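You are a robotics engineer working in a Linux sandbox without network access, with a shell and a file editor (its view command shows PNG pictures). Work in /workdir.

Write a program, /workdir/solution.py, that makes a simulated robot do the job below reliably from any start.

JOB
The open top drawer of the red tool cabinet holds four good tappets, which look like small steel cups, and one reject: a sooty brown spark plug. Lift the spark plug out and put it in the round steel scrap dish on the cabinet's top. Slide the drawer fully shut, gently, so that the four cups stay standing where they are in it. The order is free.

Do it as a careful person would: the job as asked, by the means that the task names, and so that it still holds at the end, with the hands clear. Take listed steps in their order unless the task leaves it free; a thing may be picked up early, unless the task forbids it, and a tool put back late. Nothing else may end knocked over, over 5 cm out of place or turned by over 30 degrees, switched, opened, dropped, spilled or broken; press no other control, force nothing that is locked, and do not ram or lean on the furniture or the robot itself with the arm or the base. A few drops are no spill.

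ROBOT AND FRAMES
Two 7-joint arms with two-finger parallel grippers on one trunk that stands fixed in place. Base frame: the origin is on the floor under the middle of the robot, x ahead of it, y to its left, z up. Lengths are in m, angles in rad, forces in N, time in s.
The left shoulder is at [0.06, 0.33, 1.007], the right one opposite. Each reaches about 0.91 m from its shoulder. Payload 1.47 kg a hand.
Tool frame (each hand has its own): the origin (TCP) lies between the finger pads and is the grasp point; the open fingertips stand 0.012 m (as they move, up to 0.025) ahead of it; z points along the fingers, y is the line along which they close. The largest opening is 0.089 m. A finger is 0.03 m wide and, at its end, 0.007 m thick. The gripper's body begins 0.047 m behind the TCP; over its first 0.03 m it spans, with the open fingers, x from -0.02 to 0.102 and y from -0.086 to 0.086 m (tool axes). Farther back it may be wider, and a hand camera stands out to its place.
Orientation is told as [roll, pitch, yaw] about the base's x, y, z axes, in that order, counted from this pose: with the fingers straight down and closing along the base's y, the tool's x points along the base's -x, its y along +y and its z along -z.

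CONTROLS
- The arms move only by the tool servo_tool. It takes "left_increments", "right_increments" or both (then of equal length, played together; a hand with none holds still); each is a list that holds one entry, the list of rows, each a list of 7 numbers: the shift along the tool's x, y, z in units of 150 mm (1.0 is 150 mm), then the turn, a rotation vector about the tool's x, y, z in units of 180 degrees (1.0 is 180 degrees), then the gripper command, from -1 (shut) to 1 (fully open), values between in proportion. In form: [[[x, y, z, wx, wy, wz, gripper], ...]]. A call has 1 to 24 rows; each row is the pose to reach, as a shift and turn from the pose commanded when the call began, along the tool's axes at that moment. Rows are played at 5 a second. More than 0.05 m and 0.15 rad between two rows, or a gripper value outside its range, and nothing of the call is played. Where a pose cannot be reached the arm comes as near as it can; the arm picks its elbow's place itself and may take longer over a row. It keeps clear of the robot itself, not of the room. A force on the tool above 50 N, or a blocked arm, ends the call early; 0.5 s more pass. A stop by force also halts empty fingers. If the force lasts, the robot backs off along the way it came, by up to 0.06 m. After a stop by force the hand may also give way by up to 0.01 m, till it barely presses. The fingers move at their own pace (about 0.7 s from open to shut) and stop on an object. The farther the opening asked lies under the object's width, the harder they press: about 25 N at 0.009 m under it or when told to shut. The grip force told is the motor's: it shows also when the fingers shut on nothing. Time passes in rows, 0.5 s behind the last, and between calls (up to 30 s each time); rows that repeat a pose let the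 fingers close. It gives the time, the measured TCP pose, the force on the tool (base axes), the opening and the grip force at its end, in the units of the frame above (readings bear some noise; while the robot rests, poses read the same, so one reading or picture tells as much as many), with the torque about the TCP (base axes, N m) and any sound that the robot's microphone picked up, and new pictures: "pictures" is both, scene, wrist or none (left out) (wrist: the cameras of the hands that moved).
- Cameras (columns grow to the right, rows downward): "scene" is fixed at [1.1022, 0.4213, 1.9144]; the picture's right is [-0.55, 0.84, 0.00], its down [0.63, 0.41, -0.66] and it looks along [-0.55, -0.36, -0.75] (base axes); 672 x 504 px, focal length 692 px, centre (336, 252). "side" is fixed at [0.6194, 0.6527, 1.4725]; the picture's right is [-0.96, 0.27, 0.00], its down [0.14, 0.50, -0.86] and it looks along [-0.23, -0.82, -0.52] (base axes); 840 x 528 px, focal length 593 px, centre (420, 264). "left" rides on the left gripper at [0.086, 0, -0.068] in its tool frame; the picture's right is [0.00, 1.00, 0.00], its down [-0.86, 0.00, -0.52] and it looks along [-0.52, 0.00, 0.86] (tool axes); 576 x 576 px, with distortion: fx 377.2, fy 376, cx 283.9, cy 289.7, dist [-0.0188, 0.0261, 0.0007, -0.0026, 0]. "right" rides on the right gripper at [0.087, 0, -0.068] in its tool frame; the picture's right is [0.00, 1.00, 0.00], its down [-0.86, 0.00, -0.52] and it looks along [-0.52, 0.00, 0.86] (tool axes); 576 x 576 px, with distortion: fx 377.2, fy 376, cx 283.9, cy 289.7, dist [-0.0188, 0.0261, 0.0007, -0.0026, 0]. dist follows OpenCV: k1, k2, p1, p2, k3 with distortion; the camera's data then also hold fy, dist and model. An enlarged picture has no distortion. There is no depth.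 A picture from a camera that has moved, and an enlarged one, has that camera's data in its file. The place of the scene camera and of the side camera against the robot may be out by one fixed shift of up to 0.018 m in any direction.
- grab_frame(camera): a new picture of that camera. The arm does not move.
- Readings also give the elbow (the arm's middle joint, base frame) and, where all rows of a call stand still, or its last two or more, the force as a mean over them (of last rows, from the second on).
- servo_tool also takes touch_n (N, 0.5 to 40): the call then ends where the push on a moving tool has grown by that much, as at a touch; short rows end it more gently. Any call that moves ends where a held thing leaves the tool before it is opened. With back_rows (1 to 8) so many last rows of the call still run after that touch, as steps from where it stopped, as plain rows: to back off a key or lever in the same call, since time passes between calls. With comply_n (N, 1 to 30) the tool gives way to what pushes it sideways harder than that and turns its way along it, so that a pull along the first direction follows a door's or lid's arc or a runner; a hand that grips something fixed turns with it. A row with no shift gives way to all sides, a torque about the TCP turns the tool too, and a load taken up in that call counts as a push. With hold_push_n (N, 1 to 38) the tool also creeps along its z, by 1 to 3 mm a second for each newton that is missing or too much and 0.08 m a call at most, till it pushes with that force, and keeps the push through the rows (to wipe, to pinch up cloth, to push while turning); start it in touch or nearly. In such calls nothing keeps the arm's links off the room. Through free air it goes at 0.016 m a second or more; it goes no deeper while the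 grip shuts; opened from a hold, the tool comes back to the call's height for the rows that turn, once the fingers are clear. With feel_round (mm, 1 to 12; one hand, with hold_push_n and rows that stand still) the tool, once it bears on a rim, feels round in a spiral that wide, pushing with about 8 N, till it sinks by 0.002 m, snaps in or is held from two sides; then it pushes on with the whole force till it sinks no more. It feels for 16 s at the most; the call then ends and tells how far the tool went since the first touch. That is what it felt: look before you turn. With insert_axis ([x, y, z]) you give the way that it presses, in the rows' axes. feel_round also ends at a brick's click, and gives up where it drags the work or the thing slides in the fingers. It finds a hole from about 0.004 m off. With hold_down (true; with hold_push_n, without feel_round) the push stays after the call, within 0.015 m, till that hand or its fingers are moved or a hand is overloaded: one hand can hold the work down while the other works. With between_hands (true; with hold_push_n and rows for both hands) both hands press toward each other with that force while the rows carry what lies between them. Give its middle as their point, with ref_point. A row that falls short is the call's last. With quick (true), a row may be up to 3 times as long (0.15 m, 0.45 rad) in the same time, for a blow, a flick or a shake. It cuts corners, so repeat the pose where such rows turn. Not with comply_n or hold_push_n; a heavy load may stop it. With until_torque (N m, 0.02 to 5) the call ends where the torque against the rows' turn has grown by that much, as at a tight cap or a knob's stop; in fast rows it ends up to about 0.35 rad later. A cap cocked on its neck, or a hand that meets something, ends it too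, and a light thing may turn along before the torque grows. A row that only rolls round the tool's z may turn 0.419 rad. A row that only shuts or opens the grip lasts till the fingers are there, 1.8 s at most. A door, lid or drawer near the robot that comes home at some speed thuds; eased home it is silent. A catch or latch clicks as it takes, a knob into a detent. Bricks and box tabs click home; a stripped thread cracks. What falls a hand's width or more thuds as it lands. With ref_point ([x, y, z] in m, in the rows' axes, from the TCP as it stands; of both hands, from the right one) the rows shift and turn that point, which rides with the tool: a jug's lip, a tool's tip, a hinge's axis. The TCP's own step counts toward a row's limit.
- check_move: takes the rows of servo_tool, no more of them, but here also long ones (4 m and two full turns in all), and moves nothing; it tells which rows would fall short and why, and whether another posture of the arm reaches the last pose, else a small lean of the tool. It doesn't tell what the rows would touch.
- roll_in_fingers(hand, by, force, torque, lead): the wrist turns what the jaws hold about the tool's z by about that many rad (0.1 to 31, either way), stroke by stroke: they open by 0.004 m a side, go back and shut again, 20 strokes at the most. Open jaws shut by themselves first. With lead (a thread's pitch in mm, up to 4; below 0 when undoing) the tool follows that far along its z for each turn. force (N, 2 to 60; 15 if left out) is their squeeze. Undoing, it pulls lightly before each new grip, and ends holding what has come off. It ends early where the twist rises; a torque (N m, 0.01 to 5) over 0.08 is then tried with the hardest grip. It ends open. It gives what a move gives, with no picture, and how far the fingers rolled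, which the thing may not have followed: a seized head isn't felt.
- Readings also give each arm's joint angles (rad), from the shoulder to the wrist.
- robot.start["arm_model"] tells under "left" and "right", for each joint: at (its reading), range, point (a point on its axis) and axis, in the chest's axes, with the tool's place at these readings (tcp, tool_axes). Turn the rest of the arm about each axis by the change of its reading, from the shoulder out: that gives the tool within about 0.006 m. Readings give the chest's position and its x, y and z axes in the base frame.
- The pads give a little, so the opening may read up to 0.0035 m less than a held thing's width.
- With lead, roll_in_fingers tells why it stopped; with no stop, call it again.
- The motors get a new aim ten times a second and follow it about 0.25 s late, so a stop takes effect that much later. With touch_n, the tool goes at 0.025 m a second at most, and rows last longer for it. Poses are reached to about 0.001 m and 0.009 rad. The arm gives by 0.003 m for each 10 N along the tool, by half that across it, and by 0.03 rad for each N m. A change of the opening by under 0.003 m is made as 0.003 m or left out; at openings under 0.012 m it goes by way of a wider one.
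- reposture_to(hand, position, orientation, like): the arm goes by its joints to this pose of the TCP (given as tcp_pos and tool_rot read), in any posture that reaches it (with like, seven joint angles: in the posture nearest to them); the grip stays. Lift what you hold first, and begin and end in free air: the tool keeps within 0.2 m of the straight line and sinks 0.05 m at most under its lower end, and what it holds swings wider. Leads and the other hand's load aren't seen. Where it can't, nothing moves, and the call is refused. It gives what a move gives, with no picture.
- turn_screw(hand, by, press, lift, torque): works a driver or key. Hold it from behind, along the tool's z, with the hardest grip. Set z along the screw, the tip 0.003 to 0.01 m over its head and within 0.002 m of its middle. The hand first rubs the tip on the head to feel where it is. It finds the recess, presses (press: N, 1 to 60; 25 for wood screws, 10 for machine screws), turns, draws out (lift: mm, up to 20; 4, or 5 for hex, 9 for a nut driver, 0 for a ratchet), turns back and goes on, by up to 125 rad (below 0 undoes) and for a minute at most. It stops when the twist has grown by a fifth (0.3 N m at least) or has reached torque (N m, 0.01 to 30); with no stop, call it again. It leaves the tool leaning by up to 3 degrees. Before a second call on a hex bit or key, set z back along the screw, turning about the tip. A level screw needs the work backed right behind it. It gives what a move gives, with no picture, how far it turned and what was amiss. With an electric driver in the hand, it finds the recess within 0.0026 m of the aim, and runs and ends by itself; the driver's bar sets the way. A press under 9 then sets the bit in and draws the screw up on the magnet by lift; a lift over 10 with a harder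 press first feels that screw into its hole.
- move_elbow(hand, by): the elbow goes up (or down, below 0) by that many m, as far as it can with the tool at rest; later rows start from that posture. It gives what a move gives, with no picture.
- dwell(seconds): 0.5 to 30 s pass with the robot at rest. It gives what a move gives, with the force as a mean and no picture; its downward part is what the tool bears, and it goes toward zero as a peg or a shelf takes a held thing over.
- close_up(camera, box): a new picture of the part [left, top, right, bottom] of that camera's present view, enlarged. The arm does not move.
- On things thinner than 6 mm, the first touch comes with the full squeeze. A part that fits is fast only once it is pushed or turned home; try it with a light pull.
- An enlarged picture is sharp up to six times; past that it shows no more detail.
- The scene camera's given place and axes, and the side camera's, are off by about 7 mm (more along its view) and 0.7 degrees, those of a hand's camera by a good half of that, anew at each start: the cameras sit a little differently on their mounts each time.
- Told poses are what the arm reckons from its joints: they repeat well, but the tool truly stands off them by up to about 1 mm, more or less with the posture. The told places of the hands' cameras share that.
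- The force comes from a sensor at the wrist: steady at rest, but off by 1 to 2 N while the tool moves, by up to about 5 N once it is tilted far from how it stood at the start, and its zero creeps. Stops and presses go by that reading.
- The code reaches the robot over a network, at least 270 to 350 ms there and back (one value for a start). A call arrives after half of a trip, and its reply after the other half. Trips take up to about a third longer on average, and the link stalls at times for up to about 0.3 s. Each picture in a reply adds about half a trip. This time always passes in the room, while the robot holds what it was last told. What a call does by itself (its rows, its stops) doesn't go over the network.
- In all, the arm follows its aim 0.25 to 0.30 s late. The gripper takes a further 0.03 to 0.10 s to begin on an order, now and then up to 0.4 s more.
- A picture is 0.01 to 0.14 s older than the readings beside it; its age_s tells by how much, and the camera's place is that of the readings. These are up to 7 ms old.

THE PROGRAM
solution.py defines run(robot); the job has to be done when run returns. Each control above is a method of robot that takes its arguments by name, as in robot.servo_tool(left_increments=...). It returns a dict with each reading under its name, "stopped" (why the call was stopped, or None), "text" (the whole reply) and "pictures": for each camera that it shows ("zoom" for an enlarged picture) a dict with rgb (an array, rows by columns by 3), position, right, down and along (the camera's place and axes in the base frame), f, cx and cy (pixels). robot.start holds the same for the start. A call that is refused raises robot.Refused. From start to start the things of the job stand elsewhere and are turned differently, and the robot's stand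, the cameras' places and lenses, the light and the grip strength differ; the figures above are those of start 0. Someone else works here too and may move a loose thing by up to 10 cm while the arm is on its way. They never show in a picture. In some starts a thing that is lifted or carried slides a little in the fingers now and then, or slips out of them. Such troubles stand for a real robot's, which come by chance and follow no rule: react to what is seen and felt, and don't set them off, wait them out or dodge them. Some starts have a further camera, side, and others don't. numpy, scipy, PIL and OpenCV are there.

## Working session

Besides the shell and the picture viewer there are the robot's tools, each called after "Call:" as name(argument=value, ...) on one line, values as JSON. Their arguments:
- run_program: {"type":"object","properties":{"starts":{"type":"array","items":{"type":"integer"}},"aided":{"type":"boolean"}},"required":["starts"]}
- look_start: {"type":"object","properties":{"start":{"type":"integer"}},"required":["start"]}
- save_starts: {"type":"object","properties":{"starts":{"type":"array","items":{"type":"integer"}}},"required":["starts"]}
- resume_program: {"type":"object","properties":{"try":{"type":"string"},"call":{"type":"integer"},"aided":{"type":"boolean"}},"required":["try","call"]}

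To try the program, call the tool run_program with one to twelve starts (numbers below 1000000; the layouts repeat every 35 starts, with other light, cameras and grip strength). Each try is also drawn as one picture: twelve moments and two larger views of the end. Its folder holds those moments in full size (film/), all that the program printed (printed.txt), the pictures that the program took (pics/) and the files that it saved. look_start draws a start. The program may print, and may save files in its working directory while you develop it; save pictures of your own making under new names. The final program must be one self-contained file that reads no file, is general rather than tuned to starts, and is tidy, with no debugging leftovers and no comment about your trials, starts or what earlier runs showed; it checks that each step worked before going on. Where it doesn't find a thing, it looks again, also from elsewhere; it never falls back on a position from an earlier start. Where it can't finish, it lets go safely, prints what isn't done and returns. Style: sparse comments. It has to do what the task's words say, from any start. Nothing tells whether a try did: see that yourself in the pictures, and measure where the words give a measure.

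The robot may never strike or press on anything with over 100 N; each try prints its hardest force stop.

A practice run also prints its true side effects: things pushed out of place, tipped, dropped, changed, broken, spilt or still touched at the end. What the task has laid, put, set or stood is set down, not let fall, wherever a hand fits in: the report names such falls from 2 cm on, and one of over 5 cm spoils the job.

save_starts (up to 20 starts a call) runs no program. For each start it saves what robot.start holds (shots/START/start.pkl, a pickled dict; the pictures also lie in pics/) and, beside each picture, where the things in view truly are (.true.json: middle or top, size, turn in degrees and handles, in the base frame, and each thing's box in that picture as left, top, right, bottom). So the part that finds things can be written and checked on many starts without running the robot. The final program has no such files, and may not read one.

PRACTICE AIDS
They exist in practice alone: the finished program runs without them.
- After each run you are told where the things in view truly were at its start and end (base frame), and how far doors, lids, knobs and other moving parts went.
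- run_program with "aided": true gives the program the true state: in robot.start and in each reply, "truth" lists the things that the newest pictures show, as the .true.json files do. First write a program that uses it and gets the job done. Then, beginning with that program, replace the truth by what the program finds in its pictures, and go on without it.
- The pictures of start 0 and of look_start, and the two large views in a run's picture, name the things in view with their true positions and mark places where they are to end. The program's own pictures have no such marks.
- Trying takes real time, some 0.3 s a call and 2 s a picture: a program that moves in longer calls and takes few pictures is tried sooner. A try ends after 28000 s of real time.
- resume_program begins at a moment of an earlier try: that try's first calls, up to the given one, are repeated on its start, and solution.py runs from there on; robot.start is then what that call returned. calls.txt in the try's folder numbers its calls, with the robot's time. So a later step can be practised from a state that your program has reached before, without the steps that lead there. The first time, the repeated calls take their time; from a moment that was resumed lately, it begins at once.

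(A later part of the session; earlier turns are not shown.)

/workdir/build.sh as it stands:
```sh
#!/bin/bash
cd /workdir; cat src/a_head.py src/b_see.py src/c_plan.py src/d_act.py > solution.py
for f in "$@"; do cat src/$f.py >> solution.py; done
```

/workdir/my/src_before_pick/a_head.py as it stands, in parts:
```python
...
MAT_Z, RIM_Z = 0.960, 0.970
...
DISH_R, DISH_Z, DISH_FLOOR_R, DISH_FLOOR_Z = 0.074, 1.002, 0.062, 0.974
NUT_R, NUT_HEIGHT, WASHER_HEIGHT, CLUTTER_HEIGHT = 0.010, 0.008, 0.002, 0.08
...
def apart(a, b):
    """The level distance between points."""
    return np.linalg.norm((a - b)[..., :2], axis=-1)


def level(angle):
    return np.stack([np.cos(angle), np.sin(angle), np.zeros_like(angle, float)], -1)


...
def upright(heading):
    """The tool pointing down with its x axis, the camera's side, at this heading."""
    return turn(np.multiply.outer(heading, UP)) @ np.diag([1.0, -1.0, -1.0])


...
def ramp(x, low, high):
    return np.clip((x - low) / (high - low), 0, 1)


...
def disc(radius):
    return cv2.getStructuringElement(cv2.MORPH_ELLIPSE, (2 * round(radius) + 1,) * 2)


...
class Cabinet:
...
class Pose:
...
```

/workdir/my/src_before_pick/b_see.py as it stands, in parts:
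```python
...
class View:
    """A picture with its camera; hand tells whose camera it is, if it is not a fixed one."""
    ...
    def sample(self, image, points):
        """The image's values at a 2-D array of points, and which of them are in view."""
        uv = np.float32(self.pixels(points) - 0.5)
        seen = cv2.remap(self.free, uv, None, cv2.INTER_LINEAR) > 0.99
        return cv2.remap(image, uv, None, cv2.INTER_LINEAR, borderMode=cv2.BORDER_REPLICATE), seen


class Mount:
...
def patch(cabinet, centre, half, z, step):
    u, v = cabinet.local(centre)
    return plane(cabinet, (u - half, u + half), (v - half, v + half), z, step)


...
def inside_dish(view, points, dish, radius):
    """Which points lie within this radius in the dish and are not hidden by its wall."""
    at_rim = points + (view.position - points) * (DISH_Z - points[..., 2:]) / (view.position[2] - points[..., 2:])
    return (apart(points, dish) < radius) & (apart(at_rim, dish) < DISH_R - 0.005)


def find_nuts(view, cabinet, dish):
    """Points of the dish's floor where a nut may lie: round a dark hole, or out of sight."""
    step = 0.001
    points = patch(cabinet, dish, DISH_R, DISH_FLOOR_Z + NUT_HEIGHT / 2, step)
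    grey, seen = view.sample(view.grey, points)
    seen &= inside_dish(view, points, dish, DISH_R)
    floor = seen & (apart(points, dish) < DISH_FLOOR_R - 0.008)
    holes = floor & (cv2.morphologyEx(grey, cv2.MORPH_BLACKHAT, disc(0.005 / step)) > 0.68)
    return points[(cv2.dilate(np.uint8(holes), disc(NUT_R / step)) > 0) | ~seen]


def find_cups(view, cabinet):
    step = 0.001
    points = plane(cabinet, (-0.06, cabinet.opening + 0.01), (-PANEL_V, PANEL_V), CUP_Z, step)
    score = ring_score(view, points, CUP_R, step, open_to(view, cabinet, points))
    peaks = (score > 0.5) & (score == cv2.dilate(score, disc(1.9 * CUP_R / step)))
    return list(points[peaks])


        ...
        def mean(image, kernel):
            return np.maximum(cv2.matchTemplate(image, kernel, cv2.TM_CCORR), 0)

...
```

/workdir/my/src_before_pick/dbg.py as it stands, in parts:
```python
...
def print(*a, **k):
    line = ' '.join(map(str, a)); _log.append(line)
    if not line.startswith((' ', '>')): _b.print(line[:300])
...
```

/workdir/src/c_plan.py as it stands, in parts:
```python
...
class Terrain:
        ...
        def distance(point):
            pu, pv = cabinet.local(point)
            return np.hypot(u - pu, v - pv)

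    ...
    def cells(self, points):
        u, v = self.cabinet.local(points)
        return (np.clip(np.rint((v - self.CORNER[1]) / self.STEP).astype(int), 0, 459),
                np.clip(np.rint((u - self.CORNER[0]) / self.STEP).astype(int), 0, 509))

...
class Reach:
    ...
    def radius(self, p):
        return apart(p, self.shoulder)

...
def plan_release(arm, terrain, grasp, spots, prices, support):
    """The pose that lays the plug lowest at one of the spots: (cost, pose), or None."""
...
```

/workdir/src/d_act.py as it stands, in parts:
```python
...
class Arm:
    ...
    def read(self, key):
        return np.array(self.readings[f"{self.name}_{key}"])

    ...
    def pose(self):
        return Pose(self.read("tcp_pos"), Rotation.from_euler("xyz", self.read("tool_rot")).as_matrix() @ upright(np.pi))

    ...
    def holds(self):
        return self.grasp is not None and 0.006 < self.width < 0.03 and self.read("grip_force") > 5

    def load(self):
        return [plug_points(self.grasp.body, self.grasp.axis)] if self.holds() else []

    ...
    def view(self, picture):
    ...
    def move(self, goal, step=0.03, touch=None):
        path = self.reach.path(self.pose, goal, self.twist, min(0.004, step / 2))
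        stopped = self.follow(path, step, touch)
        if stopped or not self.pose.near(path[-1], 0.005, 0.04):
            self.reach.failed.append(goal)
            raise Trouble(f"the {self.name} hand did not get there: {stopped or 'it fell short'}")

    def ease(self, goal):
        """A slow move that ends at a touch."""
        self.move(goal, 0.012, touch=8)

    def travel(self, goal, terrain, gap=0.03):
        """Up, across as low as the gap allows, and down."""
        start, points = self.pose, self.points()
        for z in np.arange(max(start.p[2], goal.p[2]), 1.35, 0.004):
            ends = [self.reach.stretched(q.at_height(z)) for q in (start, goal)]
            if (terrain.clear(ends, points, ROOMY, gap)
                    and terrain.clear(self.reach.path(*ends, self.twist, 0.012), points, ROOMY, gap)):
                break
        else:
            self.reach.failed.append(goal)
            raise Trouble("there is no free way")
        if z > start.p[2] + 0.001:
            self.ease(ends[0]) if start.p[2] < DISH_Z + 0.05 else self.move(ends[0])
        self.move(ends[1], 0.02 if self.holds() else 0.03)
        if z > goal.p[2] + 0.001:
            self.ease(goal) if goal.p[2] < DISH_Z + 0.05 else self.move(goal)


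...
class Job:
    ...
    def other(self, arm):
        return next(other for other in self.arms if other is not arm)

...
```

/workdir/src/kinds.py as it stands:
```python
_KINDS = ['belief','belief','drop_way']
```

View /workdir/my/v.png

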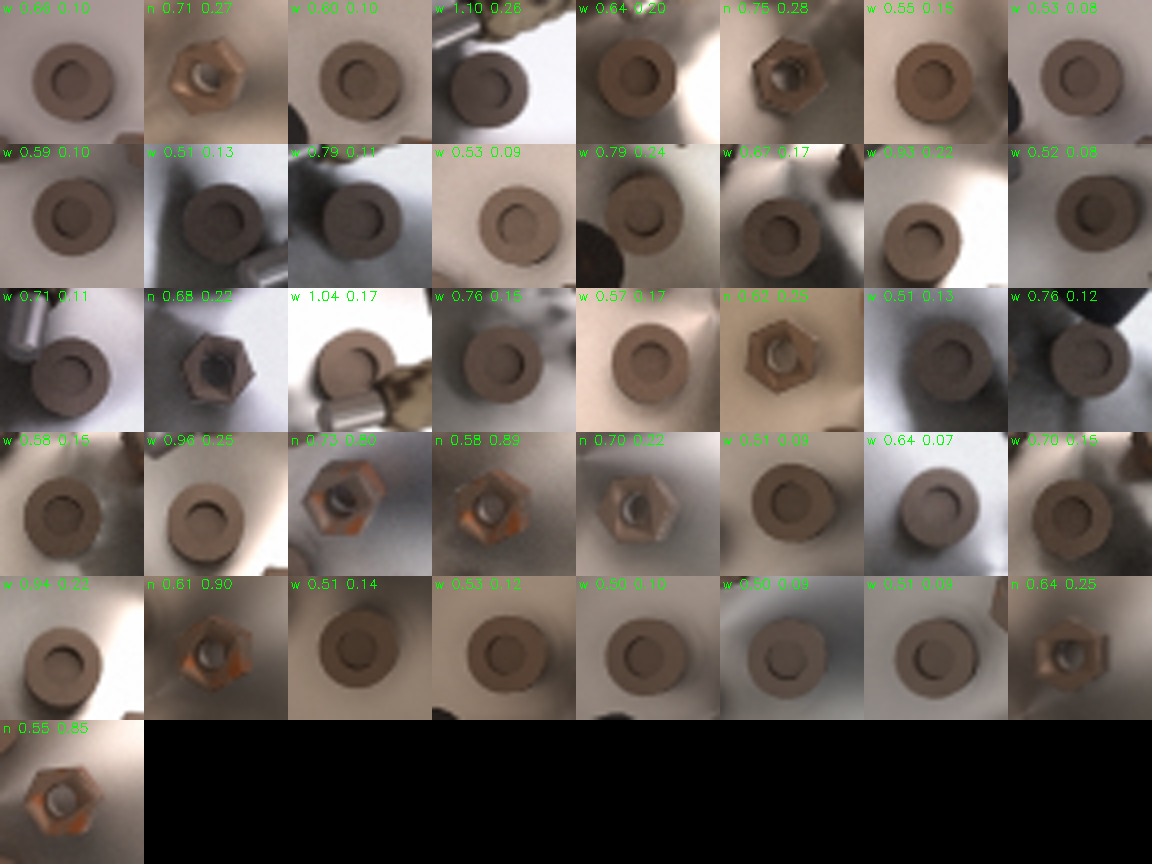

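```bash
cd /workdir && cat > tnuts2.py <<'E'
import pickle,numpy as np,cv2,solution as S
rows=pickle.load(open('my/nutrows.pkl','rb'))
tiles=[];F={'n':[],'w':[],'bg':[]}
for f,i,pts,col,seen,dish,yaw in rows:
    grey=col.mean(-1); rb=col[...,0]-col[...,2]
    BH=lambda x,r:cv2.morphologyEx(x,cv2.MORPH_BLACKHAT,S.disc(r))
    fs=[BH(grey,5),BH(rb,5),BH(rb,4),BH(rb,6),BH(grey,5)+3*BH(rb,5),np.sqrt(BH(grey,5)*BH(rb,5))]
    bg=seen&(S.apart(pts,dish)<.054)
    for kind,a in (('n',0),('w',91),('n',183),('w',-84)):
        c=dish+.0222*S.level(yaw+np.radians(a)); m=S.apart(pts,c)<.011; bg&=S.apart(pts,c)>.015
        if seen[m].mean()<.95: continue
        F[kind].append([x[m].max() for x in fs])
    if bg.any(): F['bg'].append([x[bg].max() for x in fs])
np.set_printoptions(precision=2,suppress=True,linewidth=200)
for k in F: print(k,len(F[k]),'\n',np.percentile(F[k],[0,5,25,50,75,90,95,100],axis=0).T)
E
python3 tnuts2.py
```

```text
n 80 
 [[0.55 0.63 0.89 1.08 1.24 1.5  1.61 1.83]
 [0.19 0.22 0.25 0.36 0.42 0.47 0.48 0.52]
 [0.13 0.21 0.24 0.32 0.37 0.4  0.42 0.46]
 [0.19 0.22 0.25 0.37 0.48 0.52 0.53 0.55]
 [0.93 1.09 1.31 1.52 1.73 1.83 2.17 2.49]
 [0.26 0.3  0.35 0.41 0.47 0.52 0.55 0.71]]
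w 88 
 [[0.23 0.28 0.36 0.45 0.53 0.72 0.88 1.1 ]
 [0.03 0.04 0.06 0.08 0.11 0.14 0.16 0.25]
 [0.02 0.04 0.05 0.06 0.08 0.12 0.14 0.24]
 [0.04 0.05 0.08 0.11 0.14 0.17 0.2  0.25]
 [0.29 0.3  0.38 0.48 0.56 0.76 0.94 1.1 ]
 [0.06 0.07 0.09 0.11 0.13 0.18 0.2  0.26]]
bg 57 
 [[0.12 0.13 0.19 0.28 0.52 0.71 0.92 1.11]
 [0.04 0.05 0.07 0.09 0.12 0.16 0.16 0.21]
 [0.03 0.03 0.05 0.07 0.09 0.11 0.11 0.16]
 [0.04 0.07 0.11 0.13 0.15 0.2  0.24 0.3 ]
 [0.2  0.2  0.3  0.42 0.62 0.76 0.92 1.11]
 [0.04 0.05 0.07 0.1  0.12 0.19 0.2  0.22]]
```

```bash
cd /workdir && python3 - <<'E'
p='src/b_see.py'; s=open(p).read()
old=s[s.index("def find_nuts("):s.index("def find_cups(")]
new='''def find_nuts(view, cabinet, dish):
    """Points of the dish's floor where a nut may lie: round a dark grey hole in rust, or out of sight."""
    step = 0.001
    points = patch(cabinet, dish, DISH_R, DISH_FLOOR_Z + NUT_HEIGHT / 2, step)
    colour, seen = view.sample(view.log, points)
    seen &= inside_dish(view, points, dish, DISH_R)
    darker, greyer = (cv2.morphologyEx(image, cv2.MORPH_BLACKHAT, disc(0.005 / step))
                      for image in (colour.mean(-1), colour[..., 0] - colour[..., 2]))
    holes = seen & (apart(points, dish) < DISH_FLOOR_R - 0.008) & (darker * greyer > 0.05)
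    return points[(cv2.dilate(np.uint8(holes), disc(NUT_R / step)) > 0) | ~seen]


'''
s=s.replace(old,new); open(p,'w').write(s)
E
./build.sh && cat > tnuts3.py <<'E'
import glob,pickle,re,numpy as np,cv2,solution as S
from truth import truth
from scipy.spatial import cKDTree
tiles=[]
for f in sorted(glob.glob('runs/*/nuts.pkl'))[-40:]:
    cam,pos,free,cab,dish=pickle.load(open(f,'rb'))
    v=S.View(cam,'x'); v.position=pos; v.free=np.float32(free); cab=S.Cabinet(**{k:cab[k] for k in ('x','y','yaw','opening')})
    pts=S.patch(cab,dish,S.DISH_R,S.DISH_FLOOR_Z+.004,.001); col,seen=v.sample(v.log,pts)
    m=cKDTree(S.find_nuts(v,cab,dish)).query(pts)[0]<1e-5
    t=np.uint8(np.clip(np.exp(col)-10,0,255))[...,::-1].copy()
    cv2.drawContours(t,cv2.findContours(np.uint8(m),cv2.RETR_LIST,1)[0],-1,(0,255,0),1); tiles.append(cv2.resize(t,(148,148)))
cv2.imwrite('my/v.png',np.vstack([np.hstack(tiles[k:k+8]) for k in range(0,len(tiles),8)]))
E
python3 tnuts3.py
```

```text
(no output)
```

View /workdir/my/v.png

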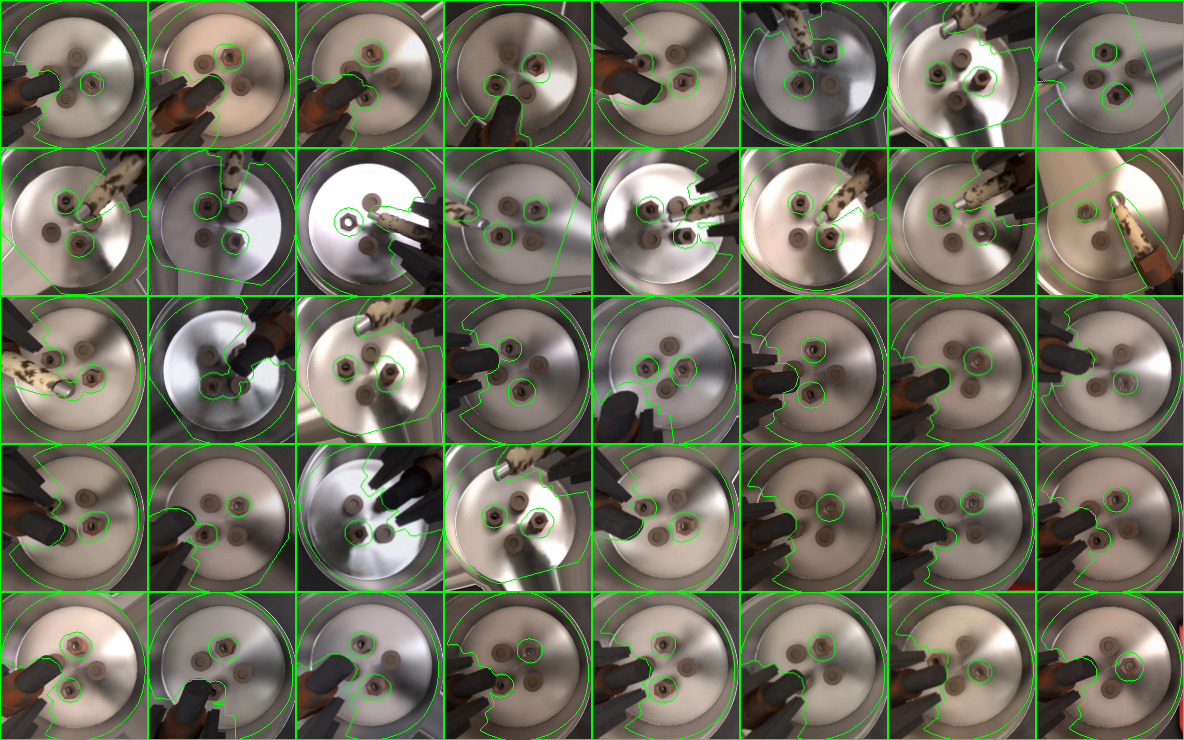

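```bash
cd /workdir && ./build.sh && awk 'length>120{print FILENAME": "FNR": "length": "$0}' src/[a-d]_*.py; python3 - <<'E'
import ast,collections
src=open('solution.py').read(); t=ast.parse(src)
loads=collections.Counter(n.id for n in ast.walk(t) if isinstance(n,ast.Name) and isinstance(n.ctx,ast.Load))
attrs=collections.Counter(n.attr for n in ast.walk(t) if isinstance(n,ast.Attribute) and isinstance(n.ctx,ast.Load))
for n in ast.walk(t):
    if isinstance(n,(ast.FunctionDef,ast.ClassDef)) and not loads[n.name] and not attrs[n.name] and not n.name.startswith('__'): print('unused def',n.name)
    if isinstance(n,ast.Name) and isinstance(n.ctx,ast.Store) and not loads[n.id] and not attrs[n.id] and n.id!='_': print('unused name',n.id,n.lineno)
    if isinstance(n,ast.Attribute) and isinstance(n.ctx,ast.Store) and not attrs[n.attr]: print('unused attr',n.attr)
    if isinstance(n,(ast.Import,ast.ImportFrom)):
        for a in n.names:
            if not loads[a.asname or a.name]: print('unused import',a.name)
    if isinstance(n,ast.FunctionDef):
        L={m.id for m in ast.walk(n) if isinstance(m,ast.Name) and isinstance(m.ctx,ast.Load)}
        for m in ast.walk(n):
            if isinstance(m,ast.Name) and isinstance(m.ctx,ast.Store) and m.id not in L and m.id!='_': print('unused local',n.name,m.id)
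        for a in n.args.args:
            if a.arg not in L and a.arg!='self': print('unused arg',n.name,a.arg)
E
wc solution.py; grep -n '#' solution.py
```

```text
src/b_see.py: 160: 124:     """How far the red edges are seen from where they should be: rows of (effects of the unknowns, offset, doubt, share)."""
src/c_plan.py: 60: 125:         return (ndimage.distance_transform_edt(bare) - ndimage.distance_transform_edt(~bare))[self.cells(points)] * self.STEP
src/c_plan.py: 136: 121:         (1, -1), np.radians([0, -12, 12, -24, 24]), np.radians(np.arange(-24, 25, 4)), np.radians(np.arange(-12, 13, 4)),
src/d_act.py: 15: 121:         return Pose(self.read("tcp_pos"), Rotation.from_euler("xyz", self.read("tool_rot")).as_matrix() @ upright(np.pi))
src/d_act.py: 270: 124:         return plan_release(arm, terrain, arm.grasp, spots, 30 * ramp(self.other(arm).reach.radius(spots), 0.6, 1.6), MAT_Z)
unused def run
 1303  7495 61637 solution.py
15:# Cabinet frame: u points out of the front from the top's front edge, v along that edge, z is height.
25:# Plug sections as (from, to, radius) along its axis, from the middle of the steel body to the thread.
148:# ---------------------------------------------------------------- shapes
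206:# ---------------------------------------------------------------- seeing
546:# ---------------------------------------------------------------- planning
568:        height[u < -DEPTH] = 3  # the wall behind
805:# ---------------------------------------------------------------- moving
942:# ---------------------------------------------------------------- the job
1022:        if arm.reach.radius(arm.pose.p) > 0.85:  # too far out to rise straight up
```

```bash
cd /workdir && python3 - <<'E'
def sub(p,a,b):
    s=open(p).read(); assert s.count(a)==1,(p,a); open(p,'w').write(s.replace(a,b))
sub('src/b_see.py','''    """How far the red edges are seen from where they should be: rows of (effects of the unknowns, offset, doubt, share)."""''',
'''    """How far off the red edges are seen: rows of (effects of u, v, yaw and opening, offset, doubt, share)."""''')
sub('src/c_plan.py','''        return (ndimage.distance_transform_edt(bare) - ndimage.distance_transform_edt(~bare))[self.cells(points)] * self.STEP''',
'''        distance = ndimage.distance_transform_edt(bare) - ndimage.distance_transform_edt(~bare)
        return distance[self.cells(points)] * self.STEP''')
sub('src/c_plan.py','''        (1, -1), np.radians([0, -12, 12, -24, 24]), np.radians(np.arange(-24, 25, 4)), np.radians(np.arange(-12, 13, 4)),
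''','''        (1, -1), np.radians([0, -12, 12, -24, 24]), np.radians(range(-24, 25, 4)), np.radians(range(-12, 13, 4)),
''')
sub('src/d_act.py','''        return Pose(self.read("tcp_pos"), Rotation.from_euler("xyz", self.read("tool_rot")).as_matrix() @ upright(np.pi))''',
'''        turned = Rotation.from_euler("xyz", self.read("tool_rot")).as_matrix()
        return Pose(self.read("tcp_pos"), turned @ upright(np.pi))''')
sub('src/d_act.py','''        return plan_release(arm, terrain, arm.grasp, spots, 30 * ramp(self.other(arm).reach.radius(spots), 0.6, 1.6), MAT_Z)''',
'''        prices = 30 * ramp(self.other(arm).reach.radius(spots), 0.6, 1.6)
        return plan_release(arm, terrain, arm.grasp, spots, prices, MAT_Z)''')
sub('src/d_act.py','''        if z > start.p[2] + 0.001:
            self.ease(ends[0]) if start.p[2] < DISH_Z + 0.05 else self.move(ends[0])
        self.move(ends[1], 0.02 if self.holds() else 0.03)
        if z > goal.p[2] + 0.001:
            self.ease(goal) if goal.p[2] < DISH_Z + 0.05 else self.move(goal)
''','''        self.climb(ends[0])
        self.move(ends[1], 0.02 if self.holds() else 0.03)
        self.climb(goal)
''')
sub('src/d_act.py','''    def travel(self, goal, terrain, gap=0.03):''','''    def climb(self, goal):
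        """Go up or down, with care where that is near the things."""
        low, high = sorted((self.pose.p[2], goal.p[2]))
        if high - low > 0.003:
            (self.ease if low < DISH_Z + 0.05 else self.move)(goal)

    def travel(self, goal, terrain, gap=0.03):''')
E
echo "_KINDS = ['in','out','move','move','drop_low']" > src/kinds.py; ./build.sh; python3 tdish.py | tail -n +6 | grep -v top; ./build.sh dbg stage kinds
```

```text
(2, -0.37, 0.12, ['ok'], np.float64(0.009), 0.6)
(2, -0.37, 0.24, ['ok'], np.float64(0.007), 0.54)
```

Call:
run_program(starts=[1,4,5,8,10,13,19,23,26,29,31,33], aided=true)

```text
start 1: the program ran to its end; ended at 207 s after 106 calls; force stops 0; side effects: none; picture: runs/017_start1/film.png
truly, at the start (base frame, m): sooty spark plug middle [0.551, 0.085, 0.848], turned -135.0 degrees; steel parts dish middle [0.708, -0.228, 0.981], turned 72.0 degrees; top tool cabinet drawer middle [0.598, 0.18, 0.863], slid to 0.22 (shut 0.0, open 0.375); rusty washer middle [0.687, -0.222, 0.975], turned 112.0 degrees; bucket tappet middle [0.452, 0.043, 0.85], turned -135.0 degrees; rusty nut middle [0.702, -0.25, 0.978], turned 152.0 degrees; rusty nut middle [0.715, -0.207, 0.978], turned 72.0 degrees
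truly, at the end (base frame, m): sooty spark plug middle [0.699, -0.208, 0.984], turned 161.0 degrees; steel parts dish middle [0.708, -0.228, 0.981], turned 72.0 degrees; top tool cabinet drawer middle [0.753, 0.025, 0.863], slid to -0.0 (shut 0.0, open 0.375)
truly, parts that move: top tool cabinet drawer slides from 0 (shut) to 375 (open) mm: 220 at the start, -0 to 220 on the way, -0 at the end; second tool cabinet drawer slides from 0 (shut) to 375 (open) mm: 0 at the start, 0 to 0 on the way, 0 at the end
kind drop_low
dropped at [0.5481 0.0894 0.9809]
trying again: the right hand did not get there: staged drop
search_plug pick deliver search_plug pick deliver let_go search_plug slide | grasps 5

start 4: the program ran to its end; ended at 211 s after 99 calls; force stops 0; side effects: none; picture: runs/017_start4/film.png
truly, at the start (base frame, m): sooty spark plug middle [0.551, 0.085, 0.848], turned -135.0 degrees; steel parts dish middle [0.711, -0.121, 0.981], turned 51.0 degrees; top tool cabinet drawer middle [0.598, 0.18, 0.863], slid to 0.22 (shut 0.0, open 0.375); rusty washer middle [0.694, -0.108, 0.975], turned 91.0 degrees; rusty nut middle [0.698, -0.139, 0.978], turned 131.0 degrees; bucket tappet middle [0.452, 0.043, 0.85], turned -135.0 degrees; rusty nut middle [0.725, -0.104, 0.978], turned 51.0 degrees; rusty washer middle [0.73, -0.134, 0.975], turned 171.0 degrees
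truly, at the end (base frame, m): sooty spark plug middle [0.705, -0.103, 0.986], turned -145.0 degrees; steel parts dish middle [0.711, -0.121, 0.981], turned 51.0 degrees; top tool cabinet drawer middle [0.753, 0.025, 0.863], slid to -0.0 (shut 0.0, open 0.375)
truly, parts that move: top tool cabinet drawer slides from 0 (shut) to 375 (open) mm: 220 at the start, -0 to 358.6 on the way, -0 at the end; second tool cabinet drawer slides from 0 (shut) to 375 (open) mm: 0 at the start, 0 to 0 on the way, 0 at the end; third tool cabinet drawer slides from 0 (shut) to 375 (open) mm: 0 at the start, 0 to 0 on the way, 0 at the end
kind out
opening 0.36
slide STAGED search_plug pick deliver let_go search_plug slide | grasps 2

start 5: the program ran to its end; ended at 200 s after 98 calls; force stops 0; side effects: none; picture: runs/017_start5/film.png
truly, at the start (base frame, m): sooty spark plug middle [0.587, 0.05, 0.848], turned -135.0 degrees; steel parts dish middle [0.682, -0.141, 0.981], turned 124.0 degrees; top tool cabinet drawer middle [0.633, 0.145, 0.863], slid to 0.22 (shut 0.0, open 0.375)
truly, at the end (base frame, m): sooty spark plug middle [0.688, -0.143, 0.985], turned 98.0 degrees; steel parts dish middle [0.682, -0.141, 0.981], turned 124.0 degrees; top tool cabinet drawer middle [0.789, -0.011, 0.863], slid to -0.0 (shut 0.0, open 0.375)
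truly, parts that move: top tool cabinet drawer slides from 0 (shut) to 375 (open) mm: 220 at the start, -0 to 356.4 on the way, -0 at the end; second tool cabinet drawer slides from 0 (shut) to 375 (open) mm: 0 at the start, 0 to 0 on the way, 0 at the end; third tool cabinet drawer slides from 0 (shut) to 375 (open) mm: 0 at the start, 0 to 0 on the way, 0 at the end
kind out
opening 0.36
slide STAGED search_plug pick deliver let_go search_plug slide | grasps 2

start 8: the program ran to its end; ended at 202 s after 102 calls; force stops 0; side effects: none; picture: runs/017_start8/film.png
truly, at the start (base frame, m): sooty spark plug middle [0.587, 0.05, 0.848], turned -135.0 degrees; steel parts dish middle [0.822, -0.301, 0.981], turned -155.0 degrees; top tool cabinet drawer middle [0.633, 0.145, 0.863], slid to 0.22 (shut 0.0, open 0.375); bucket tappet middle [0.487, 0.008, 0.85], turned -135.0 degrees
truly, at the end (base frame, m): sooty spark plug middle [0.826, -0.281, 0.987], turned -106.0 degrees; steel parts dish middle [0.822, -0.301, 0.981], turned -155.0 degrees; top tool cabinet drawer middle [0.789, -0.011, 0.863], slid to -0.0 (shut 0.0, open 0.375)
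truly, parts that move: top tool cabinet drawer slides from 0 (shut) to 375 (open) mm: 220 at the start, -0 to 220 on the way, -0 at the end; second tool cabinet drawer slides from 0 (shut) to 375 (open) mm: 0 at the start, 0 to 0 on the way, 0 at the end; third tool cabinet drawer slides from 0 (shut) to 375 (open) mm: 0 at the start, 0 to 0 on the way, 0 at the end; fourth tool cabinet drawer slides from 0 (shut) to 375 (open) mm: 0 at the start, 0 to 0 on the way, 0 at the end
kind drop_low
dropped at [0.5843 0.0496 0.984 ]
trying again: the right hand did not get there: staged drop
search_plug pick deliver search_plug pick deliver let_go search_plug slide | grasps 5

start 10: the program ran to its end; ended at 172 s after 93 calls; force stops 0; side effects: none; picture: runs/017_start10/film.png
truly, at the start (base frame, m): sooty spark plug middle [0.45, -0.38, 0.848], turned 180.0 degrees; steel parts dish middle [0.386, -0.71, 0.981], turned -41.0 degrees; top tool cabinet drawer middle [0.55, -0.346, 0.863], slid to 0.22 (shut 0.0, open 0.375); bucket tappet middle [0.35, -0.339, 0.85], turned 180.0 degrees; rusty nut middle [0.368, -0.697, 0.978], turned 39.0 degrees; rusty washer middle [0.4, -0.693, 0.975], turned -1.0 degrees
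truly, at the end (base frame, m): sooty spark plug middle [0.416, -0.699, 0.985], turned 13.0 degrees; steel parts dish middle [0.386, -0.71, 0.981], turned -41.0 degrees; top tool cabinet drawer middle [0.55, -0.566, 0.863], slid to -0.0 (shut 0.0, open 0.375); rusty nut middle [0.368, -0.697, 0.978], turned 39.0 degrees; rusty washer middle [0.399, -0.693, 0.975], turned -1.0 degrees; rusty nut middle [0.402, -0.725, 0.978], turned -41.0 degrees; rusty washer middle [0.373, -0.728, 0.975], turned 79.0 degrees; bucket tappet middle [0.35, -0.56, 0.85], turned -180.0 degrees; bucket tappet middle [0.55, -0.56, 0.85], turned -180.0 degrees
truly, parts that move: top tool cabinet drawer slides from 0 (shut) to 375 (open) mm: 220 at the start, -0 to 220 on the way, -0 at the end; second tool cabinet drawer slides from 0 (shut) to 375 (open) mm: 0 at the start, 0 to 0 on the way, 0 at the end; third tool cabinet drawer slides from 0 (shut) to 375 (open) mm: 0 at the start, 0 to 0 on the way, 0 at the end; fourth tool cabinet drawer slides from 0 (shut) to 375 (open) mm: 0 at the start, 0 to 0 on the way, 0 at the end
kind drop_low
dropped at [ 0.4525 -0.3681  0.9584]
trying again: the right hand did not get there: staged drop
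search_plug pick deliver search_plug pick deliver let_go search_plug slide | grasps 4

start 13: the program ran to its end; ended at 245 s after 129 calls; force stops 0; side effects: none; picture: runs/017_start13/film.png
truly, at the start (base frame, m): sooty spark plug middle [0.551, 0.085, 0.848], turned -135.0 degrees; steel parts dish middle [0.693, -0.25, 0.981], turned -76.0 degrees; top tool cabinet drawer middle [0.598, 0.18, 0.863], slid to 0.22 (shut 0.0, open 0.375); bucket tappet middle [0.452, 0.043, 0.85], turned -135.0 degrees; rusty nut middle [0.686, -0.229, 0.978], turned 4.0 degrees; rusty washer middle [0.672, -0.258, 0.975], turned 44.0 degrees; rusty nut middle [0.698, -0.271, 0.978], turned -76.0 degrees; rusty washer middle [0.714, -0.244, 0.975], turned -36.0 degrees
truly, at the end (base frame, m): sooty spark plug middle [0.692, -0.25, 0.984], turned 68.0 degrees; steel parts dish middle [0.693, -0.25, 0.981], turned -76.0 degrees; top tool cabinet drawer middle [0.753, 0.025, 0.863], slid to -0.0 (shut 0.0, open 0.375)
truly, parts that move: top tool cabinet drawer slides from 0 (shut) to 375 (open) mm: 220 at the start, -0 to 265.7 on the way, -0 at the end; second tool cabinet drawer slides from 0 (shut) to 375 (open) mm: 0 at the start, 0 to 0 on the way, 0 at the end; third tool cabinet drawer slides from 0 (shut) to 375 (open) mm: 0 at the start, 0 to 0 on the way, 0 at the end
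kind in
opening 0.16748593110653598
slide STAGED search_plug pick peer draw_out slide search_plug pick deliver let_go search_plug slide | grasps 4

start 19: the program ran to its end; ended at 498 s after 505 calls; force stops 0; side effects: none; picture: runs/017_start19/film.png
truly, at the start (base frame, m): sooty spark plug middle [0.587, 0.05, 0.848], turned -135.0 degrees; steel parts dish middle [0.725, -0.035, 0.981], turned -136.0 degrees; top tool cabinet drawer middle [0.633, 0.145, 0.863], slid to 0.22 (shut 0.0, open 0.375); bucket tappet middle [0.487, 0.008, 0.85], turned -135.0 degrees; rusty nut middle [0.709, -0.05, 0.978], turned -136.0 degrees; rusty washer middle [0.708, -0.02, 0.975], turned -16.0 degrees
truly, at the end (base frame, m): sooty spark plug middle [0.583, -0.142, 0.97], turned -160.0 degrees; steel parts dish middle [0.725, -0.035, 0.981], turned -136.0 degrees; top tool cabinet drawer middle [0.602, 0.176, 0.863], slid to 0.2645 (shut 0.0, open 0.375)
truly, parts that move: top tool cabinet drawer slides from 0 (shut) to 375 (open) mm: 220 at the start, 142.1 to 264.5 on the way, 264.5 at the end; second tool cabinet drawer slides from 0 (shut) to 375 (open) mm: 0 at the start, 0 to 0 on the way, 0 at the end; third tool cabinet drawer slides from 0 (shut) to 375 (open) mm: 0 at the start, 0 to 0 on the way, 0 at the end
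kind in
opening 0.13908549892158034
trying again: the hand did not get over the dish
trying again: the hand did not get over the dish
trying again: the hand did not get over the dish
trying again: the hand did not get over the dish
trying again: the hand did not get over the dish
trying again: the hand did not get over the dish
trying again: the hand did not get over the dish
trying again: the hand did not get over the dish
trying again: the hand did not get over the dish
trying again: the hand did not get over the dish
trying again: the hand did not get over the dish
trying again: the hand did not get over the dish
trying again: the hand did not get over the dish
trying again: the hand did not get over the dish
not done: putting the spark plug in the dish; shutting the drawer (the spark plug was not found or could not be carried)
slide STAGED search_plug pick peer draw_out slide search_plug pick deliver search_dish search_dish search_dish search_dish search_dish deliver search_dish search_dish search_dish search_dish search_dish deliver search_dish search_dish search_dish search_dish search_dish deliver search_dish search_dish search_dish search_dish search_dish deliver search_dish search_dish search_dish search_dish search_dish deliver search_dish search_dish search_dish search_dish search_dish deliver search_dish search_dish search_dish search_dish search_dish deliver search_dish search_dish search_dish search_dish search_dish deliver search_dish search_dish search_dish search_dish search_dish deliver search_dish search_dish search_dish search_dish search_dish deliver search_dish search_dish search_dish search_dish search_dish deliver search_dish search_dish search_dish search_dish search_dish deliver search_dish search_dish search_dish search_dish search_dish deliver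 search_dish search_dish search_dish search_dish search_dish lay_on_top let_go | grasps 4

start 23: the program ran to its end; ended at 191 s after 97 calls; force stops 0; side effects: none; picture: runs/017_start23/film.png
truly, at the start (base frame, m): sooty spark plug middle [0.622, 0.085, 0.848], turned -135.0 degrees; steel parts dish middle [0.775, 0.017, 0.981], turned 58.0 degrees; top tool cabinet drawer middle [0.669, 0.18, 0.863], slid to 0.22 (shut 0.0, open 0.375); bucket tappet middle [0.523, 0.043, 0.85], turned -135.0 degrees
truly, at the end (base frame, m): sooty spark plug middle [0.752, 0.016, 0.986], turned 156.0 degrees; steel parts dish middle [0.775, 0.017, 0.981], turned 58.0 degrees; top tool cabinet drawer middle [0.824, 0.025, 0.863], slid to -0.0 (shut 0.0, open 0.375)
truly, parts that move: top tool cabinet drawer slides from 0 (shut) to 375 (open) mm: 220 at the start, -0 to 353.9 on the way, -0 at the end; second tool cabinet drawer slides from 0 (shut) to 375 (open) mm: 0 at the start, 0 to 0 on the way, 0 at the end; third tool cabinet drawer slides from 0 (shut) to 375 (open) mm: 0 at the start, 0 to 0 on the way, 0 at the end
kind out
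opening 0.36
slide STAGED search_plug pick deliver let_go search_plug slide | grasps 2

start 26: the program ran to its end; ended at 269 s after 144 calls; force stops 0; side effects: none; picture: runs/017_start26/film.png
truly, at the start (base frame, m): sooty spark plug middle [0.551, 0.085, 0.848], turned -135.0 degrees; steel parts dish middle [0.721, -0.106, 0.981], turned -111.0 degrees; top tool cabinet drawer middle [0.598, 0.18, 0.863], slid to 0.22 (shut 0.0, open 0.375)
truly, at the end (base frame, m): sooty spark plug middle [0.709, -0.101, 0.987], turned 180.0 degrees; steel parts dish middle [0.721, -0.106, 0.981], turned -111.0 degrees; top tool cabinet drawer middle [0.753, 0.025, 0.863], slid to -0.0 (shut 0.0, open 0.375)
truly, parts that move: top tool cabinet drawer slides from 0 (shut) to 375 (open) mm: 220 at the start, -0 to 263.5 on the way, -0 at the end; second tool cabinet drawer slides from 0 (shut) to 375 (open) mm: 0 at the start, 0 to 0 on the way, 0 at the end; third tool cabinet drawer slides from 0 (shut) to 375 (open) mm: 0 at the start, 0 to 0 on the way, 0 at the end
kind in
opening 0.13127343006423142
slide STAGED search_plug peer peer pick peer draw_out slide search_plug pick deliver let_go search_plug slide | grasps 4

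start 29: the program ran to its end; ended at 193 s after 99 calls; force stops 0; side effects: none; picture: runs/017_start29/film.png
truly, at the start (base frame, m): sooty spark plug middle [0.587, 0.05, 0.848], turned -135.0 degrees; steel parts dish middle [0.636, -0.175, 0.981], turned -21.0 degrees; top tool cabinet drawer middle [0.633, 0.145, 0.863], slid to 0.22 (shut 0.0, open 0.375); rusty nut middle [0.615, -0.168, 0.978], turned 59.0 degrees; rusty washer middle [0.63, -0.196, 0.975], turned 99.0 degrees; rusty washer middle [0.643, -0.154, 0.975], turned 19.0 degrees; rusty nut middle [0.656, -0.182, 0.978], turned -21.0 degrees; bucket tappet middle [0.487, 0.008, 0.85], turned -135.0 degrees
truly, at the end (base frame, m): sooty spark plug middle [0.652, -0.159, 0.987], turned 150.0 degrees; steel parts dish middle [0.636, -0.175, 0.981], turned -21.0 degrees; top tool cabinet drawer middle [0.789, -0.011, 0.863], slid to -0.0 (shut 0.0, open 0.375)
truly, parts that move: top tool cabinet drawer slides from 0 (shut) to 375 (open) mm: 220 at the start, -0 to 355.7 on the way, -0 at the end; second tool cabinet drawer slides from 0 (shut) to 375 (open) mm: 0 at the start, 0 to 0 on the way, 0 at the end; third tool cabinet drawer slides from 0 (shut) to 375 (open) mm: 0 at the start, 0 to 0 on the way, 0 at the end
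kind out
opening 0.36
slide STAGED search_plug pick deliver let_go search_plug slide | grasps 2

start 31: the program ran to its end; ended at 206 s after 99 calls; force stops 0; side effects: none; picture: runs/017_start31/film.png
truly, at the start (base frame, m): sooty spark plug middle [0.587, 0.05, 0.848], turned -135.0 degrees; steel parts dish middle [0.669, -0.226, 0.981], turned -136.0 degrees; top tool cabinet drawer middle [0.633, 0.145, 0.863], slid to 0.22 (shut 0.0, open 0.375)
truly, at the end (base frame, m): sooty spark plug middle [0.665, -0.214, 0.986], turned -165.0 degrees; steel parts dish middle [0.669, -0.226, 0.981], turned -136.0 degrees; top tool cabinet drawer middle [0.789, -0.011, 0.863], slid to -0.0 (shut 0.0, open 0.375)
truly, parts that move: top tool cabinet drawer slides from 0 (shut) to 375 (open) mm: 220 at the start, -0 to 358.7 on the way, -0 at the end; second tool cabinet drawer slides from 0 (shut) to 375 (open) mm: 0 at the start, 0 to 0 on the way, 0 at the end; third tool cabinet drawer slides from 0 (shut) to 375 (open) mm: 0 at the start, 0 to 0 on the way, 0 at the end
kind out
opening 0.36
slide STAGED search_plug pick deliver let_go search_plug slide | grasps 2

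start 33: the program ran to its end; ended at 219 s after 121 calls; force stops 0; side effects: none; picture: runs/017_start33/film.png
truly, at the start (base frame, m): sooty spark plug middle [0.587, 0.05, 0.848], turned -135.0 degrees; steel parts dish middle [0.675, -0.057, 0.981], turned 130.0 degrees; top tool cabinet drawer middle [0.633, 0.145, 0.863], slid to 0.22 (shut 0.0, open 0.375); rusty washer middle [0.659, -0.072, 0.975], turned 170.0 degrees; rusty nut middle [0.661, -0.04, 0.978], turned 130.0 degrees; rusty nut middle [0.69, -0.073, 0.978], turned -150.0 degrees; rusty washer middle [0.691, -0.042, 0.975], turned -110.0 degrees; bucket tappet middle [0.487, 0.008, 0.85], turned -135.0 degrees
truly, at the end (base frame, m): sooty spark plug middle [0.65, -0.064, 0.984], turned -125.0 degrees; steel parts dish middle [0.675, -0.057, 0.981], turned 130.0 degrees; top tool cabinet drawer middle [0.789, -0.011, 0.863], slid to -0.0 (shut 0.0, open 0.375)
truly, parts that move: top tool cabinet drawer slides from 0 (shut) to 375 (open) mm: 220 at the start, -0 to 220 on the way, -0 at the end; second tool cabinet drawer slides from 0 (shut) to 375 (open) mm: 0 at the start, 0 to 0 on the way, 0 at the end
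kind move
moved to [0.082 0.144] -30.0
search_plug pick let_go STAGED search_plug pick deliver let_go search_plug slide | grasps 4
```

```bash
cd /workdir; sed -n '/> deliver/,$p' runs/017_start19/log.txt | cut -c1-190 | head -40; ls runs/017_start19/pics | grep -E 'right.png' | head -20
```

```text
> deliver right
  release cost 6.3 tilt 24 tw 1.56 fall 0.0160 off [0. 0.]
   servo r n16 t178.5 p[0.5512, 0.0846, 1.0475] F[0.7, 0.6, -0.3] w0.0237 g28 q7 -1.64  
   servo r n12 t182.2 p[0.7516, -0.0343, 1.048] F[0.7, 0.2, 0.2] w0.0237 g28 q7 -1.61  
   frame right t None
  cab 0.6967 0.0794 2.3678 open 0.2636 cups [[0.141, -0.001], [0.144, 0.197], [0.142, -0.082], [0.142, -0.164]] ERR u 0.0015 v 0.0013 yaw 0.0116 open -0.0009 mount [[-0.0003, 0.002, 0.0055],
  dish False [ 0.7478 -0.0107  1.002 ]
> search_dish right
   frame scene t None
   frame side t None
  dish True [ 0.7479 -0.0098  1.002 ] ERR [0.0229 0.0252]
  release cost 6.3 tilt 24 tw 1.56 fall 0.0160 off [0. 0.]
   servo r n1 t185.7 p[0.7519, -0.0332, 1.0485] F[1.0, 0.6, 0.1] w0.0237 g28 q7 -1.60  
   frame right t None
  cab 0.6970 0.0791 2.3736 open 0.2640 cups [[0.142, -0.002], [0.146, 0.196], [0.142, -0.083], [0.142, -0.165]] ERR u 0.0010 v 0.0013 yaw 0.0174 open -0.0005 mount [[-0.0003, 0.002, 0.0055],
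  dish False [ 0.7479 -0.0098  1.002 ]
> search_dish right
   frame scene t None
   frame side t None
  dish True [ 0.7474 -0.0112  1.002 ] ERR [0.0224 0.0238]
  release cost 6.3 tilt 24 tw 1.56 fall 0.0160 off [0. 0.]
   servo r n1 t189.0 p[0.7517, -0.0339, 1.0486] F[0.9, 0.7, 0.0] w0.0237 g28 q7 -1.61  
   frame right t None
  cab 0.6970 0.0791 2.3782 open 0.2640 cups [[0.142, -0.003], [0.147, 0.195], [0.141, -0.084], [0.141, -0.165]] ERR u 0.0010 v 0.0013 yaw 0.0220 open -0.0005 mount [[-0.0003, 0.002, 0.0055],
  dish False [ 0.7474 -0.0112  1.002 ]
> search_dish right
   frame scene t None
   frame side t None
  dish True [ 0.7478 -0.011   1.002 ] ERR [0.0228 0.024 ]
  release cost 6.3 tilt 24 tw 1.56 fall 0.0160 off [0. 0.]
   servo r n1 t192.4 p[0.7524, -0.0355, 1.0496] F[0.3, 0.4, 0.2] w0.0237 g28 q7 -1.61  
   frame right t None
  cab 0.6964 0.0797 2.3797 open 0.2632 cups [[0.141, -0.003], [0.146, 0.195], [0.14, -0.084], [0.14, -0.166]] ERR u 0.0019 v 0.0013 yaw 0.0235 open -0.0013 mount [[-0.0003, 0.002, 0.0055], [
  dish False [ 0.7478 -0.011   1.002 ]
> search_dish right
   frame scene t None
   frame side t None
  dish True [ 0.7473 -0.0103  1.002 ] ERR [0.0223 0.0247]
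  release cost 6.3 tilt 24 tw 1.56 fall 0.0160 off [0. 0.]
   servo r n1 t195.8 p[0.751, -0.0324, 1.0488] F[0.9, 0.4, 0.3] w0.0237 g28 q7 -1.62  
000_right.png
038_right.png
042_right.png
050_right.png
081_right.png
094_right.png
101_right.png
112_right.png
117_right.png
122_right.png
127_right.png
132_right.png
141_right.png
146_right.png
151_right.png
156_right.png
161_right.png
170_right.png
175_right.png
180_right.png
```

```bash
cd /workdir && grep -E '^  dish|^> ' runs/017_start19/log.txt | cut -c1-90 | head -24; ls runs/017_start19/pics | sed -n 1,50p | grep png | tr '\n' ' '; python3 -c "
import cv2,numpy as np,glob
d='runs/017_start19/pics/'
f=[d+'112_right.png',sorted(glob.glob(d+'11*_scene.png'))[0],sorted(glob.glob(d+'11*_side.png'))[0]]
ims=[cv2.imread(x) for x in f]; ims=[cv2.resize(i,(int(i.shape[1]*504/i.shape[0]),504)) for i in ims]
cv2.imwrite('my/v.png',np.hstack(ims))"
```

```text
  dish True [ 0.7205 -0.0372  1.002 ] ERR [-0.0045 -0.0022]
> slide
> STAGED
  dish True [ 0.7473 -0.0106  1.002 ] ERR [0.0223 0.0244]
> search_plug
  dish True [ 0.7475 -0.0106  1.002 ] ERR [0.0225 0.0244]
> pick
> peer
> draw_out
> slide
> search_plug
  dish True [ 0.7478 -0.0107  1.002 ] ERR [0.0228 0.0243]
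> pick
> deliver right
  dish False [ 0.7478 -0.0107  1.002 ]
> search_dish right
  dish True [ 0.7479 -0.0098  1.002 ] ERR [0.0229 0.0252]
  dish False [ 0.7479 -0.0098  1.002 ]
> search_dish right
  dish True [ 0.7474 -0.0112  1.002 ] ERR [0.0224 0.0238]
  dish False [ 0.7474 -0.0112  1.002 ]
> search_dish right
  dish True [ 0.7478 -0.011   1.002 ] ERR [0.0228 0.024 ]
  dish False [ 0.7478 -0.011   1.002 ]
000_left.png 000_right.png 000_scene.png 000_side.png 014_left.png 031_left.png 037_scene.png 038_right.png 039_left.png 040_side.png 041_left.png 042_right.png 043_scene.png 044_side.png 050_right.png 062_left.png 079_left.png 080_left.png 081_right.png 082_scene.png 083_side.png 094_right.png 101_right.png 112_right.png 113_scene.png 
```

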